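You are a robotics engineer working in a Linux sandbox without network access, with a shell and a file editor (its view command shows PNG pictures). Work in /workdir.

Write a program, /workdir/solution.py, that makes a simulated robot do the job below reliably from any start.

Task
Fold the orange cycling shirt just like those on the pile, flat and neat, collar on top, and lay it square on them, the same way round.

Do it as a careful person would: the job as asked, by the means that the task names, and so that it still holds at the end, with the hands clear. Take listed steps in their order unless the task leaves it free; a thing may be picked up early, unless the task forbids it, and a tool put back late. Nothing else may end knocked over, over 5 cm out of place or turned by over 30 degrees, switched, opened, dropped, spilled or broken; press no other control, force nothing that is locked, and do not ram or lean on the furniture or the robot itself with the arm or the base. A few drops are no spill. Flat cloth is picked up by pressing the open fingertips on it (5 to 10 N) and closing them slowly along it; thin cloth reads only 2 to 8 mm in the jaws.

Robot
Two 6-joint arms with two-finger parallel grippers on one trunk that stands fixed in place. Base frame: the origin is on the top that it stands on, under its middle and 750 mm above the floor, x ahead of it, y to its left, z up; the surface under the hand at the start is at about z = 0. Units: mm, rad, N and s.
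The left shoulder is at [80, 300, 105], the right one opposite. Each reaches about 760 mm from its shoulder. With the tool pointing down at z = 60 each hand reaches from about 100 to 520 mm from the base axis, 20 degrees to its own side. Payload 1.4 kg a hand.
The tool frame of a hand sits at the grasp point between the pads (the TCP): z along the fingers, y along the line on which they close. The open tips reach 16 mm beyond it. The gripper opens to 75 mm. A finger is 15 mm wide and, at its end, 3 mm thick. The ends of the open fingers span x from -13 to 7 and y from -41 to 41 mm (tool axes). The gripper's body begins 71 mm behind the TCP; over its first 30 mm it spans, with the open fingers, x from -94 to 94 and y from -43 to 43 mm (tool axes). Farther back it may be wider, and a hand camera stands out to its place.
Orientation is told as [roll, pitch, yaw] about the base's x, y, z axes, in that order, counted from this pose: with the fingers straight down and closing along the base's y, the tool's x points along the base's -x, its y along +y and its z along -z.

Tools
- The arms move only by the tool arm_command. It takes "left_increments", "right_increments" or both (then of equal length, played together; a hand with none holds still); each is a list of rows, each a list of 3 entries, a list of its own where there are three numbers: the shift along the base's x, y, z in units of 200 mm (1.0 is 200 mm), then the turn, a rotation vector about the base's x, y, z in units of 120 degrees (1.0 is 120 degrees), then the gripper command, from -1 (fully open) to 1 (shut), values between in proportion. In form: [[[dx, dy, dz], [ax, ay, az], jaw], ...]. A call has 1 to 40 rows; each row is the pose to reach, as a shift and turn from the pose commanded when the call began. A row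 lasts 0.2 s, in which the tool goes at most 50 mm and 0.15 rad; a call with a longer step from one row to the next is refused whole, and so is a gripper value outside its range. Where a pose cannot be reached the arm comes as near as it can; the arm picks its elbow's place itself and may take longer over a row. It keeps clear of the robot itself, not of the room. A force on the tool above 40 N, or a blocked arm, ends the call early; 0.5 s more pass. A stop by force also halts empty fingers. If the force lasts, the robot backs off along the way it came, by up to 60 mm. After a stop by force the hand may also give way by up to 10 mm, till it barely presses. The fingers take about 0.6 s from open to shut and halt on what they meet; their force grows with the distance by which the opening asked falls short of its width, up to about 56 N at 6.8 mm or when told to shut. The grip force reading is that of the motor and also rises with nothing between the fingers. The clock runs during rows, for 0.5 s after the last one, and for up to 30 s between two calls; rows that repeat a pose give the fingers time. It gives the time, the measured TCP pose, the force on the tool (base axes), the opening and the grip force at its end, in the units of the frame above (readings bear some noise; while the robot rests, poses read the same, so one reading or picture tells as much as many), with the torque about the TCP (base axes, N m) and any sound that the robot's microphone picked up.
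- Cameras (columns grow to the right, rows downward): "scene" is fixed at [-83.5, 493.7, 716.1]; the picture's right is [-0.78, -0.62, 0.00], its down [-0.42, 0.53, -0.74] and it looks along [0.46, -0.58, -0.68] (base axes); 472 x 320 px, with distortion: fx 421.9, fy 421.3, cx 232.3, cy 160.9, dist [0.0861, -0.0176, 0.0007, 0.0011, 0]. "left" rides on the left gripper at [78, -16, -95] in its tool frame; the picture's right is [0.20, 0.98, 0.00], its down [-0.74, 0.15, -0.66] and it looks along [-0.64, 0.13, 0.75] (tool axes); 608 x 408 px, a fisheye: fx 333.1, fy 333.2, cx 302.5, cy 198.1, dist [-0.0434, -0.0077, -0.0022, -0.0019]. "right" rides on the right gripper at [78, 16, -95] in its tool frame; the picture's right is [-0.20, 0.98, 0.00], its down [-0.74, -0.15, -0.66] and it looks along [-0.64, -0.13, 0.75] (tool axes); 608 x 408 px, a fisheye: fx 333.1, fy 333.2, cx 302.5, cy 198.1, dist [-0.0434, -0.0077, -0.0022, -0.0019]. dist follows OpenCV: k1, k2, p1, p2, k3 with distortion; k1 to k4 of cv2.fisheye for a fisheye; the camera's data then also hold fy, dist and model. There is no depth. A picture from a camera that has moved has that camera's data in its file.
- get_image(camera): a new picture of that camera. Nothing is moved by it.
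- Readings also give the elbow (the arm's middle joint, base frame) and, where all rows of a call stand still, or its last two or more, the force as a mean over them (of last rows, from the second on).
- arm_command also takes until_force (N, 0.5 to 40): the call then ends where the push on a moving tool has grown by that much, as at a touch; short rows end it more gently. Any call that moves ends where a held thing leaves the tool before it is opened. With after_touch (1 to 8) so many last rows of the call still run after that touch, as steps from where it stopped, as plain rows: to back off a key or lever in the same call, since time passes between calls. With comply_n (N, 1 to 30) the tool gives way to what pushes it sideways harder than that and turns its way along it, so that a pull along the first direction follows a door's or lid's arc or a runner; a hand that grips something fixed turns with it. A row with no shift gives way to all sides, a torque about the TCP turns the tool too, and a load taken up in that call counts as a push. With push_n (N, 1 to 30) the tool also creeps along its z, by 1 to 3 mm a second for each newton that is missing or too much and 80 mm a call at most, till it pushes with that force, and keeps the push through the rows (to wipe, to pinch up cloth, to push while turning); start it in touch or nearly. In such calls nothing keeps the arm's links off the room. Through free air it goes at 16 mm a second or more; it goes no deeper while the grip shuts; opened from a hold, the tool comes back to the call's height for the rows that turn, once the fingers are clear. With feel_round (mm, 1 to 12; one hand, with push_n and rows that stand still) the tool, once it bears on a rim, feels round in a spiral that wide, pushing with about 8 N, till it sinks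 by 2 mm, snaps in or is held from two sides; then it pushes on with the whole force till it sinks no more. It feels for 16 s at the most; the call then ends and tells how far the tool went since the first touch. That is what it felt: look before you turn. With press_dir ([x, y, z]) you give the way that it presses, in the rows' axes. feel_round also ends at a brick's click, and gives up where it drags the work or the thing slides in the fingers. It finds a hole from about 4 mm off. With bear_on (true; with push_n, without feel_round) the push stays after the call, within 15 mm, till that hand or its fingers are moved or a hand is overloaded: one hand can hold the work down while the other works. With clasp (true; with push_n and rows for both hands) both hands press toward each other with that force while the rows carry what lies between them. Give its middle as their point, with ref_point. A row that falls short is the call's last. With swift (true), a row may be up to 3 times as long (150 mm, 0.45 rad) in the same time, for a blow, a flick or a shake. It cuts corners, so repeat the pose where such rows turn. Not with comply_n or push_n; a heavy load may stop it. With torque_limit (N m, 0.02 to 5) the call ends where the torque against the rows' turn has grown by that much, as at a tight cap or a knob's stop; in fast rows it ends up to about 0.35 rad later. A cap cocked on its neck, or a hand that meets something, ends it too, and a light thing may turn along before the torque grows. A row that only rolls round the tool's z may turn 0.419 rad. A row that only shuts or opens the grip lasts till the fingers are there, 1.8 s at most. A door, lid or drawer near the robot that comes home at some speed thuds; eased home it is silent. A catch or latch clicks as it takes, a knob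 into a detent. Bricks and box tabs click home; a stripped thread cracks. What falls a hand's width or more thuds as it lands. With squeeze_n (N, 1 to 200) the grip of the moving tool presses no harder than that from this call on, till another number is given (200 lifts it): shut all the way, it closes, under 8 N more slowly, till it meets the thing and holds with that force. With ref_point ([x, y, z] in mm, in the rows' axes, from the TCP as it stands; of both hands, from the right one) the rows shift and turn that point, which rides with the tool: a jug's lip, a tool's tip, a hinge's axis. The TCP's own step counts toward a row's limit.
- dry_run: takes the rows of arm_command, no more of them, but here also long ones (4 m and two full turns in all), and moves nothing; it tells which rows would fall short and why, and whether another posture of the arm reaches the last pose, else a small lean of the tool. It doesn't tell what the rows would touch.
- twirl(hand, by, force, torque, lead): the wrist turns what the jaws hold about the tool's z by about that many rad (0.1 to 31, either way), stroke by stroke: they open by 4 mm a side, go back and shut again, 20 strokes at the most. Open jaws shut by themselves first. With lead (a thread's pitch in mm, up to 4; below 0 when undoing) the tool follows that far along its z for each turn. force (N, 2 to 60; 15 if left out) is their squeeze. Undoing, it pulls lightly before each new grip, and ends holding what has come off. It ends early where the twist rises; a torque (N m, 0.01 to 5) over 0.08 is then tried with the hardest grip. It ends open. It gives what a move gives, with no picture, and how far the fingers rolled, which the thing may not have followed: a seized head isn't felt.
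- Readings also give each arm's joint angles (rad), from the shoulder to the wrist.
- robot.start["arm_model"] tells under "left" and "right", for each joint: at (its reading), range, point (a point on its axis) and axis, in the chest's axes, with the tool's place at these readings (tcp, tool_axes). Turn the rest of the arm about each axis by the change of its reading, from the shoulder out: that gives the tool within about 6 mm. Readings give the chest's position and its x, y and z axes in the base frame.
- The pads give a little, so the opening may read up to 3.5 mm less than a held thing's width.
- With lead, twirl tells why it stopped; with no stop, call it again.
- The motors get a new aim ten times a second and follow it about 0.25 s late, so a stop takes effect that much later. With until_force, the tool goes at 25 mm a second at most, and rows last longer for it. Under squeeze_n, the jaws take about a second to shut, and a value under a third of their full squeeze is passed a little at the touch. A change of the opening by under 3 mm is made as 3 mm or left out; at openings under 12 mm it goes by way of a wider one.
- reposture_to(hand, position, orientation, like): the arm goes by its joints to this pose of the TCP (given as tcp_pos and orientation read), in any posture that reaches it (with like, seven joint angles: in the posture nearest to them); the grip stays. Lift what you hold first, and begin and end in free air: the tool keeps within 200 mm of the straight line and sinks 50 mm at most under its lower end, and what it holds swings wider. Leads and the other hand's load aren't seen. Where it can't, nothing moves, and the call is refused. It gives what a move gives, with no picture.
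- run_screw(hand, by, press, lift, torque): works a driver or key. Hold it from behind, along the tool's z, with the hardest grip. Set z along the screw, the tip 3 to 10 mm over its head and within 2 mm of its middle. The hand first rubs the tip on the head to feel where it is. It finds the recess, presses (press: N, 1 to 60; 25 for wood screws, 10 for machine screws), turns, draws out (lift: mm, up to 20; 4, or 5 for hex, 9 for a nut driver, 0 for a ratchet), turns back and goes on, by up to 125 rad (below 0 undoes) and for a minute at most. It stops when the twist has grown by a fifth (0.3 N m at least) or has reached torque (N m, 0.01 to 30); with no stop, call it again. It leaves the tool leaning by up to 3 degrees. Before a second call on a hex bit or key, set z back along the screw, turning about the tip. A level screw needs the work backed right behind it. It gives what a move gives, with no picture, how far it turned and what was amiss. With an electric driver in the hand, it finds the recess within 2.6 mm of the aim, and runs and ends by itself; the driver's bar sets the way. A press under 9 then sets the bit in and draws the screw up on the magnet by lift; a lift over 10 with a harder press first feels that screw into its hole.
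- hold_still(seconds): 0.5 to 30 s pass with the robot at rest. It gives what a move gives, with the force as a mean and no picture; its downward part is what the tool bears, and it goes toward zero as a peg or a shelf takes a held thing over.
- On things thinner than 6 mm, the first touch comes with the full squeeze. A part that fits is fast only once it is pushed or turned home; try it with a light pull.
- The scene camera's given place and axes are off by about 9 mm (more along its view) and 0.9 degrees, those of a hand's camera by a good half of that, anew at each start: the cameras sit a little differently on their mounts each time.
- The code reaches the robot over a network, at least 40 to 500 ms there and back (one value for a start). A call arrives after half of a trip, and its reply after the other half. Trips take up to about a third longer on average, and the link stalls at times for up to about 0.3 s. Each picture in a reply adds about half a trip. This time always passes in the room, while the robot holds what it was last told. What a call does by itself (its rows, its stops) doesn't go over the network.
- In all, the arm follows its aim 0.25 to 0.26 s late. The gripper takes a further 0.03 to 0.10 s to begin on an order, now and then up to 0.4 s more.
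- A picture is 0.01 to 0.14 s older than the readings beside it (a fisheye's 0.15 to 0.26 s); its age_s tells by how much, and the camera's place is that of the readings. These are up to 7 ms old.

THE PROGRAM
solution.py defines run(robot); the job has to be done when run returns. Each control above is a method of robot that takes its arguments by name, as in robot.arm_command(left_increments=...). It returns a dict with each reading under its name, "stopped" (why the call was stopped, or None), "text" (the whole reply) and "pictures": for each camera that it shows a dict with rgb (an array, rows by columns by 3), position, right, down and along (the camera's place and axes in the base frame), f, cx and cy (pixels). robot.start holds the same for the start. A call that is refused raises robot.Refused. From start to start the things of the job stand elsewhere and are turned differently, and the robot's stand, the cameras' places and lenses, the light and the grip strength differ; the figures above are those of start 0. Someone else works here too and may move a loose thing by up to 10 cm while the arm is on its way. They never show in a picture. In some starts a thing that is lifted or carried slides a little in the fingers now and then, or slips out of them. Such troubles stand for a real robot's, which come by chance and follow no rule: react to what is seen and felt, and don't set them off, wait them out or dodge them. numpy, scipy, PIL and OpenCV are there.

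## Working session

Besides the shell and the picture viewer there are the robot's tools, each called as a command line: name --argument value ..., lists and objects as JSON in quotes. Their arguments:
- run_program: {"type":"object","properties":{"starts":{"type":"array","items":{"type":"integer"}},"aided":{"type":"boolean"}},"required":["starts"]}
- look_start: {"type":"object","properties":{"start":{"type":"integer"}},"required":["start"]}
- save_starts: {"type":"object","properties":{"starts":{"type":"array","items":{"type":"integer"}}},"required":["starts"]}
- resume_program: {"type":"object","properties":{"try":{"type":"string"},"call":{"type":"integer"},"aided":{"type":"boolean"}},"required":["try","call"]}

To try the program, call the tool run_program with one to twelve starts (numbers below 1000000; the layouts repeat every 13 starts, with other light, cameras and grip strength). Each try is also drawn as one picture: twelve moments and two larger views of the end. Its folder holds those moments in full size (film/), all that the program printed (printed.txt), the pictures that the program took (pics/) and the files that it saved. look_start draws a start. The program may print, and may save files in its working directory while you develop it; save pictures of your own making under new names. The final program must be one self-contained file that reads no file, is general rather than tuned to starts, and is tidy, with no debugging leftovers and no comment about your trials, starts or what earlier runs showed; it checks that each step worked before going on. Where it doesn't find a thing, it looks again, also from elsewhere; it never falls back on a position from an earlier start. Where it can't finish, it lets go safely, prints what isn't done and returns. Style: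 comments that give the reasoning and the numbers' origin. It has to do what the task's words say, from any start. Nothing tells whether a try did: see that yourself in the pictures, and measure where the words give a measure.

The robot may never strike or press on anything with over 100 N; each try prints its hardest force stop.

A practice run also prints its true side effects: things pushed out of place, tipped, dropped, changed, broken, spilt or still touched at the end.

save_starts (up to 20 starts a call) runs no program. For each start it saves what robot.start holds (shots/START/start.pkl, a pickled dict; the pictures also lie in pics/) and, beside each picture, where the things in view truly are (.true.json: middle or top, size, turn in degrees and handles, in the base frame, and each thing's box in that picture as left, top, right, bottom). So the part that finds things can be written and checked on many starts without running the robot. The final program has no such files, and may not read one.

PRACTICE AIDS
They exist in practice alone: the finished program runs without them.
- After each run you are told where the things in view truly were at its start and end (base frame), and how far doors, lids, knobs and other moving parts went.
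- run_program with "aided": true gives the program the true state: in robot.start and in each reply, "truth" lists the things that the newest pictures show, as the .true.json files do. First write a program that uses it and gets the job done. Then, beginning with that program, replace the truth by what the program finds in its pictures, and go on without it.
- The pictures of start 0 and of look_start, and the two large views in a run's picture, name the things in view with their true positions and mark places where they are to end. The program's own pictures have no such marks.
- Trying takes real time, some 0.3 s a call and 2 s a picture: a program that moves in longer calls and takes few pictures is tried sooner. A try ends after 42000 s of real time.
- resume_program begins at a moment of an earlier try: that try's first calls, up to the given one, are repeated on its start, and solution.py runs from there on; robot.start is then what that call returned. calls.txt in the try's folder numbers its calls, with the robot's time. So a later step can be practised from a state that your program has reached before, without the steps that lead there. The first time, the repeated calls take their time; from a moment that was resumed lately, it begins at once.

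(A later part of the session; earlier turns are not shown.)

```bash
cd /workdir; cat src/b_see.py src/c_pile.py; cat dev/hooks.py dev/var.py dev/mont.py
```

```text
# ---------------------------------------------------------------- seeing

def project(lens, rays):
    """Pixels of directions in a fisheye camera's own axes."""
    k = lens["dist"]
    r = np.hypot(rays[..., 0], rays[..., 1]) + 1e-9
    t = np.minimum(np.arctan2(r, rays[..., 2]), 1.45)
    scale = t * (1 + t**2 * (k[0] + t**2 * (k[1] + t**2 * (k[2] + t**2 * k[3])))) / r
    return np.stack([lens["cx"] + lens["f"] * rays[..., 0] * scale,
                     lens["cy"] + lens["fy"] * rays[..., 1] * scale], -1)


def unproject(lens, pixels):
    K = np.array([[lens["f"], 0, lens["cx"]], [0, lens["fy"], lens["cy"]], [0, 0, 1.0]])
    flat = cv2.fisheye.undistortPoints(pixels.reshape(-1, 1, 2).astype(float), K, np.array(lens["dist"], float))
    return np.c_[flat[:, 0], np.ones(len(pixels))]


def pick(image, pixels):
    """The image's values at these pixels, or at its rim for those beyond it."""
    column, row = np.moveaxis(pixels.round().astype(int), -1, 0)
    return image[row.clip(0, image.shape[0] - 1), column.clip(0, image.shape[1] - 1)]


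def free_field(hand, margin):
    """Where a hand camera's picture shows neither its rim nor the shut fingers."""
    free = np.zeros((408, 608), np.uint8)
    cv2.circle(free, (302, 198), 330, 1, -1)
    fingers = np.array([(303, 148), (321, 148), (345, 205), (424, 300), (424, 315), (466, 315), (480, 408),
                        (165, 408), (170, 345), (218, 335), (222, 290), (285, 205)])
    cv2.fillPoly(free, [fingers if hand == "right" else fingers * [-1, 1] + [605, 0]], 0)
    return cv2.erode(free, np.ones((2 * margin + 1,) * 2), borderValue=0) > 0


def colours(rgb):
    """Hue in degrees, saturation and value from 0 to 1, after taking out the camera's colour cast
    (judged by the bright, pale pixels, which are mostly table)."""
    image = cv2.GaussianBlur(rgb.astype(np.float32), (0, 0), 0.8)
    pale = (image.min(2) > 0.75 * image.max(2)) & (image.min(2) > 120)
    if pale.sum() > 2000:
        white = np.median(image[pale], axis=0)
        image *= white.mean() / white
    return np.moveaxis(cv2.cvtColor(image / 255, cv2.COLOR_RGB2HSV), -1, 0)


def is_orange(rgb):
    hue, saturation, value = colours(rgb)
    return ((hue < 33) | (hue > 352)) & (saturation > 0.36) & (value > 0.25)


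class View:
    """A hand camera's picture, with the means to lay it on a level plane."""

    def __init__(self, picture, arm):
        self.rgb, self.lens, self.arm = picture["rgb"], picture, arm
        self.read_place = np.array(picture["position"], float)
        self.read_axes = np.array([picture["right"], picture["down"], picture["along"]], float)
        _, tool, points, axes = arm.chain(arm.posture() - arm.offsets)
        # How the camera turns and shifts with the six joint offsets and the six of its mount.
        self.sway = np.block([[axes.T, tool, np.zeros((3, 3))],
                              [np.cross(axes, self.read_place - points).T, np.zeros((3, 3)), tool]])
        self.shut = arm.opening < 5

    def pose(self, error=None):
        if error is None:
            error = self.sway @ np.r_[self.arm.offsets, self.arm.mount]
        return self.read_place + error[3:], self.read_axes @ turn(error[:3]).T

    def on_plane(self, rays, z, error=None):
        place, axes = self.pose(error)
        d = rays @ axes
        return place[:2] + d[:, :2] * ((z - place[2]) / np.minimum(d[:, 2], -0.05))[:, None]

    def blobs(self, mask):
        """Outlines, in pixels, of the mask's sizeable patches, the largest first."""
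        mask = cv2.morphologyEx(mask.astype(np.uint8), cv2.MORPH_OPEN, np.ones((3, 3)))
        found = cv2.findContours(mask, cv2.RETR_EXTERNAL, cv2.CHAIN_APPROX_NONE)[0]
        return [c[:, 0].astype(float) for c in sorted(found, key=cv2.contourArea, reverse=True)
                if cv2.contourArea(c) > 1500]

    def edge(self, outline):
        """Rays to an outline, set to a fraction of a pixel, which of them are the thing's own edge
        (and not the picture's or a finger's), and which have bare table beside them."""
        tangent = np.roll(outline, -3, 0) - np.roll(outline, 3, 0)
        across = tangent[:, ::-1] * [-1, 1] / (np.hypot(*tangent.T)[:, None] + 1e-9)
        probe = outline[:, None] + across[:, None] * np.arange(-4, 4.1, 0.5)[:, None]
        colour = np.stack([map_coordinates(self.rgb[..., i].astype(float), [probe[..., 1], probe[..., 0]],
                                           order=1, mode="nearest") for i in range(3)], -1)
        inner, outer = colour[:, :2].mean(1), colour[:, -2:].mean(1)
        change = (outer - inner)[:, None]
        share = ((colour - inner[:, None]) * change).sum(-1) / ((change * change).sum(-1) + 1)
        pixels = outline + across * (4.25 - 0.5 * share.clip(0, 1).sum(1))[:, None].clip(-2, 2)
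        own = pick(free_field(self.arm.hand, 4), outline)
        if not self.shut:
            own = (outer.max(1) > 110) & (np.abs(outline - [303.5, 203.5]) < [298, 198]).all(1)
        table = (outer.min(1) > 90) & (outer.min(1) > 0.7 * outer.max(1))
        return unproject(self.lens, pixels), own, own & table

    def shirt_edge(self):
        """`edge` for the orange patch that borders most on the table: wood in the room is orange too."""
        edges = [self.edge(outline) for outline in self.blobs(is_orange(self.rgb))[:6]]
        edges = [e for e in edges if e[2].sum() > 60]
        return max(edges, key=lambda e: e[2].sum()) if edges else None

    def shirt_outline(self, z):
        """Points on the shirt's edge, which lies about z over the table."""
        edge = self.shirt_edge()
        return np.zeros((0, 2)) if edge is None else self.on_plane(edge[0][edge[1]], z)

    def edges_near(self, xy, radius, z):
        """Points near xy where orange cloth borders on the table; the fingers may part it into patches."""
        edges = [self.edge(outline) for outline in self.blobs(is_orange(self.rgb))[:6]]
        points = self.on_plane(np.vstack([np.zeros((0, 3))] + [rays[table] for rays, _, table in edges]), z)
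        return points[np.linalg.norm(points - xy, axis=1) < radius]


class Shirt:
    """A T-shirt's cut in its own frame, from the middle of the collar's back edge.

    The numbers are this kind of shirt's outline, measured in calibrated pictures; `stretch`
    fits them to the one on the table."""

    CUT = np.array([(0, 0), (-2, 23), (-8, 42), (-17, 53), (-5, 66), (28, 147), (62, 210), (94, 260),
                    (187, 203), (170, 165), (433, 165)], float)

    def __init__(self, stretch=(1, 1)):
        self.half = self.CUT * stretch
        self.outline = np.vstack([self.half[::-1], self.half[1:] * [1, -1]])
        self.top, self.length = self.half[3, 0], self.half[-1, 0]
        self.cuff, self.armpit, self.corner = self.half[7:9], self.half[9], self.half[10]


def find_flat_shirt(points):
    """The frame that lays the cut best on these edge points, and their median misfit."""
    points = points[::max(1, len(points) // 120)]
    outline, middle, fits = Shirt().outline, (points.min(0) + points.max(0)) / 2, []
    for angle in np.arange(0, 2 * np.pi, np.pi / 8):
        fit = least_squares(lambda x: edge_distance(Frame(x[:2], x[2]).local(points), outline),
                            np.r_[middle - 200 * toward(angle), angle], loss="soft_l1", f_scale=8,
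                            x_scale=[1, 1, 0.005], max_nfev=25)
        fits.append((fit.cost, Frame(fit.x[:2], wrap(fit.x[2])), np.median(np.abs(fit.fun))))
    return min(fits, key=lambda f: f[0])[1:]


def calibrate(views, frame):
    """Fits the shirt's place and size and both arms' errors so that all views of the flat shirt agree.

    Sets the arms' offsets and mounts; returns the shirt's frame, its cut and the median misfit."""
    seen = [(view, view.shirt_edge()) for view in views]
    seen = [(view, edge[0][edge[2]][::4]) for view, edge in seen if edge is not None]
    # Expected sizes of the unknowns: the joints' add up to the stated 2 to 6 degrees at the hand.
    arm_spread = np.r_[np.radians([1, 1, 1.5, 1.5, 1.5, 2.5, 0.4, 0.4, 0.4]), 3, 3, 3]
    view_spread = np.r_[np.radians([0.3] * 3), 1.5, 1.5, 1.5]
    spread = np.r_[100, 100, 0.3, 0.01, 0.01, arm_spread, arm_spread, np.tile(view_spread, len(seen))]
    x = np.zeros(len(spread))

    def misfit(view, rays, y):
        return edge_distance(frame.moved(y[:2], y[2]).local(view.on_plane(rays, 2.5, y[5:])), Shirt(1 + y[3:5]).outline)

    steps = np.r_[0.1, 0.1, [2e-4] * 6, 0.1, 0.1, 0.1]
    for trusted in (30, 20, 12, 8, 5, 3, 2, 1.5, 1.5, 1.5):     # mm; worse points count for little
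        curvature, pull, errors = np.diag(spread**-2), x / spread**2, []
        for i, (view, rays) in enumerate(seen):
            mix = np.zeros((11, len(x)))
            mix[:5, :5] = np.eye(5)
            first = 5 + 12 * HANDS.index(view.arm.hand)
            mix[5:, first:first + 12] = view.sway
            mix[5:, 29 + 6 * i:35 + 6 * i] = np.eye(6)
            y = mix @ x
            error = misfit(view, rays, y)
            J = np.array([(misfit(view, rays, y + d) - error) / d.sum() for d in np.diag(steps)]).T @ mix
            weight = 1 / (1 + (error / trusted)**2)**2 / trusted**2
            curvature += J.T @ (J * weight[:, None])
            pull += J.T @ (error * weight)
            errors += list(np.abs(error))
        x -= np.linalg.solve(curvature, pull)
    for view, _ in seen:
        first = 5 + 12 * HANDS.index(view.arm.hand)
        view.arm.offsets, view.arm.mount = x[first:first + 6], x[first + 6:first + 12]
    return frame.moved(x[:2], x[2]), Shirt(1 + x[3:5]), np.median(errors)


def follow(frame, marks, outline):
    """Moves the frame so that its marks lie on the outline; also gives the share of them that do."""
    tree = cKDTree(outline)

    def misfit(x):
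        return tree.query(frame.moved(x[:2], x[2]).world(marks))[0]

    fits = [least_squares(misfit, [u, v, 0], loss="soft_l1", f_scale=3, x_scale=[1, 1, 0.005], max_nfev=30)
            for u, v in ((0, 0), (0, 25), (0, -25), (25, 0), (-25, 0))]
    fit = min(fits, key=lambda f: f.cost)
    return frame.moved(fit.x[:2], fit.x[2]), np.mean(fit.fun < 6)


class Table:
    """A map, in cells of 10 mm, of where the views show table or the flat shirt on it."""

    CELLS = np.stack(np.meshgrid(np.arange(0, 800, 10.0), np.arange(-800, 800, 10.0), indexing="ij"), -1)

    def __init__(self, views, pile):
        votes = np.zeros(self.CELLS.shape[:2])
        for view in views:
            place, axes = view.pose()
            rays = np.dstack([self.CELLS, 0 * votes]) - place
            pixels = project(view.lens, rays @ axes.T)
            _, saturation, value = colours(view.rgb)
            bare = pick((saturation < 0.25) & (value > 0.45) | is_orange(view.rgb), pixels)
            seen = pick(free_field(view.arm.hand, 8), pixels) & (place[2] > 0.55 * np.linalg.norm(rays, axis=-1))
            votes += view.shut * seen * np.where(bare, 1.1, -1)
        # The pile hides the table under and just behind it.
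        under = edge_distance(self.CELLS.reshape(-1, 2), pile.corners()).reshape(votes.shape) < 25
        free = np.pad((votes > 0) | under, 1).astype(np.uint8)
        self.margins = 10 * cv2.distanceTransform(cv2.morphologyEx(free, cv2.MORPH_CLOSE, np.ones((3, 3))), cv2.DIST_L2, 3) - 5

    def margin(self, points):
        """How far each point lies from the table's edge or anything fixed on it."""
        return pick(self.margins, ((points - self.CELLS[0, 0]) / 10 + 1)[..., ::-1])


class Packet:
    """A folded shirt: its frame (from its middle, u from the collar to the fold), its size, and the
    height of the surface on which the next thing lies."""

    def __init__(self, frame, length, width, height=0.0):
        self.frame, self.length, self.width, self.height = frame, length, width, height

    def corners(self, frame=None):
        return (frame or self.frame).world(box(self.length, self.width))


def side_lines(local):
    """Offset and slope of the left and right edges of a long patch, from the middle of its length."""
    u0, u1 = local[:, 0].min(), local[:, 0].max()
    middle = local[np.abs(local[:, 0] - (u0 + u1) / 2) < 0.33 * (u1 - u0)]
    centre = (middle[:, 1].min() + middle[:, 1].max()) / 2
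    return [np.polyfit(*middle[side * (middle[:, 1] - centre) > 0].T, 1) for side in (1, -1)]


def fit_packet(points):
    """Frame (from the middle, u away from the collar), length and width of a folded shirt's outline,
    and the depth of the collar's notch, which tells that end from the fold."""
    centre, size, degrees = cv2.minAreaRect(points.astype(np.float32))
    frame = Frame(centre, np.radians(degrees + (90 if size[1] > size[0] else 0)))
    for _ in range(2):
        left, right = side_lines(frame.local(points))
        frame = frame.moved([0, (left[1] + right[1]) / 2], np.arctan((left[0] + right[0]) / 2))
    u, v = frame.local(points).T
    width = left[1] - right[1]

    def notch(way):
        middle, wings = np.abs(v) < 0.08 * width, np.abs(np.abs(v) - 0.27 * width) < 0.1 * width
        if not middle.any() or not wings.any():
            return 0.0
        return np.mean([(way * u[wings & (s * v > 0)]).max(initial=0) for s in (1, -1)]) - (way * u[middle]).max()

    depths = notch(-1), notch(1)
    frame = frame.moved([(u.min() + u.max()) / 2, 0], 0 if depths[0] > depths[1] else np.pi)
    return frame, u.max() - u.min(), width, max(depths) - min(depths)


def pile_edges(view):
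    """Rays to the edge of each coloured patch, other than orange, that stands on the table: to the
    top shirt's own edge, going by the patch's chief colour."""
    hue, saturation, value = colours(view.rgb)
    coloured = (saturation > 0.3) & (value > 0.15) & ~is_orange(view.rgb)
    for outline in view.blobs(coloured)[:8]:
        if view.edge(outline)[2].mean() < 0.3:
            continue
        patch = cv2.fillPoly(np.zeros(hue.shape, np.uint8), [outline.astype(np.int32)], 1).astype(bool) & coloured
        chief = np.argmax(np.histogram(hue[patch], 24, (0, 360))[0]) * 15 + 7.5
        for top in view.blobs(patch & (np.abs(wrap(np.radians(hue - chief))) < 0.7))[:1]:
            rays, own, _ = view.edge(top)
            yield rays[own], own.mean()


def pile_edge(view, height):
    """Rays to the whole edge of a folded shirt that this view shows, or None."""
    for rays, whole in pile_edges(view):
        points = view.on_plane(rays, height)
        size = np.sort(cv2.minAreaRect(points.astype(np.float32))[1]) if len(points) > 50 else (0, 0)
        if whole > 0.97 and size[0] > 120 and size[1] < 330 and fit_packet(points)[3] > 6:
            return rays
    return None


def pile_height(views, edges):
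    """The height at which two views of the top shirt's edge agree best. That edge is at half the
    shirt's thickness, about 10 mm under its top."""
    heights = np.arange(10, 110, 2.0)
    apart = [np.linalg.norm(np.subtract(*(fit_packet(view.on_plane(rays, z))[0].origin for view, rays in zip(views, edges))))
             for z in heights]
    return heights[np.argmin(apart)] + 10


# ======================= development only =======================
import warnings; warnings.simplefilter('ignore')
import time as _time, pickle as _pickle, traceback as _tb
_S = dict(n=0, t0=_time.time(), views=[], job=None)
def _log(*a):
    with open('log.txt', 'a') as f: print(*a, file=f)
def _top(view, frame, z, ur, vr, res=1.0):
    U, V = np.meshgrid(np.arange(*ur, res), np.arange(*vr, res), indexing='ij')
    xy = frame.world(np.stack([U, V], -1)); c, A = view.pose()
    uv = project(view.lens, (np.dstack([xy, np.full(U.shape, z)]) - c) @ A.T).astype(np.float32)
    im = cv2.remap(np.ascontiguousarray(view.rgb[:, :, ::-1]), uv[..., 0], uv[..., 1], cv2.INTER_CUBIC)
    for u in range(-200, 600, 50):
        for v in range(-300, 301, 50):
            cv2.circle(im, (int((v - vr[0]) / res), int((u - ur[0]) / res)), 1, (255, 0, 0) if u and v else (0, 160, 0), -1)
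    return im
def _save(im, tag):
    _S['n'] += 1; cv2.imwrite(f"v{_S['n']:02d}_{tag}.jpg", im, [1, 93])
def _keep(tag, view, frame):
    _S['views'].append(dict(tag=tag, hand=view.arm.hand, lens=view.lens, pose=view.pose(), shut=view.shut, origin=frame.origin, angle=frame.angle))
    _pickle.dump(_S['views'], open('views.pkl', 'wb'))
_S['moves'] = []
def _detail(w):
    A, B = w
    for qa, qb in zip(w[A], w[B]):
        (pa, Ta), (pb, Tb) = A.tip(qa), B.tip(qb); v = unit(pa - pb); g0 = (np.zeros(3), 0, np.zeros(3))
        sa, sb = A.misfit(qa, g0, 0)[1], B.misfit(qb, g0, 0)[1]
        g = np.linalg.norm(sa[:, None] - sb, axis=-1) - A.RADII[:, None] - A.RADII
        d = lambda T: '%3.0f/%3.0f cam%4.1f' % (np.degrees(np.arcsin(T[:, 2] @ v)), np.degrees(np.arcsin(T[:2, 2] @ -normal(v))), T[:, 0] @ v)
        _log('  PLANDETAIL', np.round(pa), np.round(pb), 'sep %.0f gap %.0f' % (np.linalg.norm(pa - pb), g.min()), np.unravel_index(g.argmin(), g.shape)[0], np.unravel_index(g.argmin(), g.shape)[1], d(Ta), d(Tb), np.round(qa, 1), np.round(qb, 1))
    return True
def note(what, *a):
    r = np.round; job = _S['job']
    if what in ('hover', 'shut', 'pinched', 'apex', 'laid'):
        if what == 'pinched': _log('GAP', job.stage, *[x.read('finger_gap') for x in a])
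        if what in SNAP.get(job.stage, ()):
            for arm in a:
                v = arm.picture(); _keep(what, v, job.frame); _save(v.rgb[:, :, ::-1], job.stage + '_' + what + arm.hand[0])
            if what in ('apex', 'laid') and job.stage in SCENE: _save(job.robot.get_image(camera='scene')['pictures']['scene']['rgb'][:, :, ::-1], job.stage + '_' + what + 'S')
    elif what == 'moved':
        arm, rows, aim, o = a; tip, tool = arm.tip(); err = arm.read_pose()[0] - aim[0]; R = arm.reading
        _S['moves'].append(dict(hand=arm.hand, aim=aim, q=arm.posture() - arm.offsets, F=arm.read('wrist_force'), T=arm.read('wrist_torque'), o=o, text=R.get('text'), n=len(rows)))
        _pickle.dump(_S['moves'], open('moves.pkl', 'wb'))
        _log(f" t={R['time']:.1f} {arm.hand[0]} n={len(rows)} tip {r(tip)} err {r(err)} lean {np.degrees(np.arccos(-tool[2,2])):.0f} hd {np.degrees(bearing(tool[:,1])):.0f} F {arm.read('wrist_force')} gap {arm.read('finger_gap')} q {r(arm.posture(),1)}", 'sw' if o else '', R['stopped'] or '', 'SHORT '+R['text'].split('arm can:')[1].split(chr(10))[0][:110] if 'arm can:' in R.get('text','') else '')
        if R['stopped'] and 'held thing' not in R['stopped']: print('stop', job.stage, R['stopped'][15:70])
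    elif what == 'plan' and len(a[0]) == 2 and not _detail(a[0]): pass
    elif what == 'plan':
        _log('PLAN', ''.join(x.hand[0] for x in a[0]), round(a[1], 1))
        for arm, way in a[0].items():
            for q in way: tip, T = arm.tip(q); _log('  PLANDETAIL', r(tip), 'reach %.0f lean %.0f hd %.0f' % (arm.reach(tip[:2]), np.degrees(np.arccos(-T[2, 2])), np.degrees(bearing(T[:, 1]))), r(q, 2))
    elif what == 'calibrated': _log('CAL', r(job.frame.origin), r(np.degrees(job.frame.angle), 1), r(job.shirt.corner), r(a[1], 2), [r(np.degrees(x.offsets), 1) for x in job.arms])
    elif what == 'pile': p = job.pile; _log('PILE', r(p.frame.origin), r(np.degrees(p.frame.angle), 1), r(p.length), r(p.width), p.height)
    elif what == 'table': _save(np.clip(job.table.margins*1.5+(job.table.margins>0)*60,0,255).astype(np.uint8)[::-1,::-1].repeat(2,0).repeat(2,1), 'table')
    elif what == 'watch':
        _log('WATCH', a[1].arm.hand, r(job.frame.origin), r(np.degrees(job.frame.angle), 1), r(a[2], 2)); _keep(what, a[1], job.frame)
        _save(_top(a[1], job.frame, 6, (-50, 470), (-190, 190)), 'top')
    elif what == 'packet':
        p = job.packet; _log('PACKET', a[1].arm.hand, r(p.frame.origin), r(np.degrees(p.frame.angle), 1), r(p.length), r(p.width)); _keep(what, a[1], p.frame)
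        if not p.height: _save(_top(a[1], p.frame, 12, (-160, 160), (-150, 150), .7), 'pack')
    elif what == 'final':
        _keep(what, a[1], job.pile.frame); _save(_top(a[1], job.pile.frame, 55, (-160, 160), (-150, 150), .7), 'final')
    else: _log(what.upper(), *[r(x, 2) if isinstance(x, (np.ndarray, float)) else x for x in a])
def _staged(name):
    fn = getattr(Job, name)
    def g(self, *a, **k):
        self.stage = name; _log('==', name); out = fn(self, *a, **k)
        if out is False and name != 'tuck_in': _log('FAILED', name)
        return out
    setattr(Job, name, g)
for _n in ('survey', 'fold_sleeve', 'slide', 'fold_in_half', 'lay', 'drag_on'): _staged(_n)
_init = Job.__init__
def _init2(self, robot): _init(self, robot); _S['job'] = self
Job.__init__ = _init2
_run = run
def run(robot):
    if 'truth' in robot.start:
        neck = [t for t in robot.start['truth'] if 'orange' in t['name']][0]['neck']
        key = {78: 0, 94: 1 if neck[1] > 20 else 3, 71: 2, 301: 4, 268: 5, 293: 6, 75: 7, 82: 8, 86: 9, 290: 10, 273: 11, 291: 12}[int(neck[0])]
        P.update(VARIANTS.get(key, {})); _log('VARIANT', VARIANTS.get(key))
    try: _run(robot)
    except Exception: _log(_tb.format_exc()); print(_tb.format_exc()[-120:])
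    _log('real', round(_time.time() - _S['t0']))
SNAP=dict(fold_in_half=('laid',),lay=('apex',),drag_on=('apex',)); SCENE=('lay','fold_in_half','drag_on')
VARIANTS={0:{},1:dict(half_apex=.55,fold_open=30,fold_in=18,lay_slope=.5),2:dict(half='hem'),3:dict(how='side',half_apex=.9,half_step=45),
7:dict(half_in=10,fold_open=56,fold_in=10,lay_step=35,sleeve_iron=0),8:dict(how='side',drag_z=150,side_open=56,half_short=15),9:dict(half='hem',half_apex=.55,lay_slope=.5,fold_open=36,fold_in=4),
4:dict(half_short=15),5:dict(half_apex=.9,lay_slope=1,drop=20,lay_iron=30,sleeve_iron=0),6:dict(how='side',drag_z=80,side_open=56,side_in=2,half_z=26),
10:dict(half_apex=.9,half_step=45,fold_open=36,fold_in=4,lay_slope=.3),12:dict(half_open=22,half_in=13,half_iron=70,half_z=16,fold_open=44,fold_in=24,half_short=5)}
exec(open('/workdir/dev/viz.py').read())
# usage: mont.py run starts(comma) pattern(comma) scale [cols]
run=sys.argv[1]; starts=sys.argv[2].split(','); pats=sys.argv[3].split(','); sc=float(sys.argv[4])
rows=[]
for s in starts:
    fs=sorted(f for p in pats for f in glob.glob(f'/workdir/runs/{run}_start{s}/v*{p}.jpg'))
    rows.append([lab(cv2.resize(cv2.imread(f),None,fx=sc,fy=sc,interpolation=cv2.INTER_AREA),s+' '+os.path.basename(f)[1:-4]) for f in fs])
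if len(sys.argv)>5: n=int(sys.argv[5]); ims=sum(rows,[])
else:
    n=max(map(len,rows)); b=np.zeros((10,10,3),np.uint8); ims=sum([r+[b]*(n-len(r)) for r in rows],[])
m=tile(ims,n); cv2.imwrite('/workdir/dev/m.png',m); print(m.shape)
```

```bash
cd /workdir; ls runs | tr '\n' ' '; echo; ls runs/012_start0 runs/013_start6 | tr '\n' ' '; python3 dev/mont.py 012 0,1,2,3,4,5,6,7,8,9,10,11,12 pack,final 0.5 9; cp dev/m.png dev/m1.png; python3 dev/mont.py 013 2,6,9 top,pack,final 0.55; cp dev/m.png dev/m2.png
```

```text
002_start1 003_start1 004_start0 004_start1 004_start2 004_start3 004_start7 004_start8 005_start0 005_start11 005_start2 005_start4 005_start6 005_start9 006_start0 006_start1 006_start10 006_start11 006_start2 006_start3 006_start4 006_start5 006_start6 006_start7 006_start8 006_start9 007_start0 007_start1 007_start10 007_start11 007_start12 007_start2 007_start3 007_start4 007_start5 007_start7 007_start8 007_start9 008_start0 008_start1 008_start2 008_start4 008_start5 008_start7 009_start0 009_start1 009_start2 009_start3 009_start7 009_start8 010_start0 010_start1 010_start10 010_start11 010_start12 010_start2 010_start3 010_start4 010_start5 010_start6 010_start7 010_start8 011_start0 011_start1 011_start2 011_start3 011_start4 011_start5 011_start6 011_start7 011_start9 012_start0 012_start1 012_start10 012_start12 012_start2 012_start3 012_start4 012_start5 012_start6 012_start7 012_start8 012_start9 013_start0 013_start1 013_start10 013_start12 013_start2 013_start3 013_start4 013_start5 013_start6 013_start7 013_start8 013_start9 014_start0 014_start3 015_start0 015_start1 015_start10 015_start12 015_start2 015_start3 015_start4 015_start5 015_start6 015_start7 015_start8 015_start9 
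runs/012_start0: calls.txt film film.png log.txt moves.pkl pics printed.txt solution.py v01_table.jpg v02_top.jpg v03_top.jpg v04_top.jpg v05_top.jpg v06_top.jpg v07_top.jpg v08_fold_in_half_hoverl.jpg v09_fold_in_half_hoverr.jpg v10_top.jpg v11_fold_in_half_hoverl.jpg v12_fold_in_half_hoverr.jpg v13_pack.jpg v14_pack.jpg v15_lay_pinchedl.jpg v16_lay_pinchedr.jpg v17_final.jpg v18_final.jpg v19_final.jpg views.pkl  runs/013_start6: calls.txt film film.png log.txt moves.pkl pics printed.txt solution.py v01_table.jpg v02_top.jpg v03_top.jpg v04_top.jpg v05_top.jpg v06_top.jpg v07_fold_in_half_laidl.jpg v08_fold_in_half_laidr.jpg v09_fold_in_half_laidS.jpg v10_pack.jpg v11_pack.jpg v12_pack.jpg v13_pack.jpg v14_lay_apexl.jpg v15_lay_apexr.jpg v16_lay_apexS.jpg v17_final.jpg views.pkl (1155, 1944, 3)
(864, 2380, 3)
```

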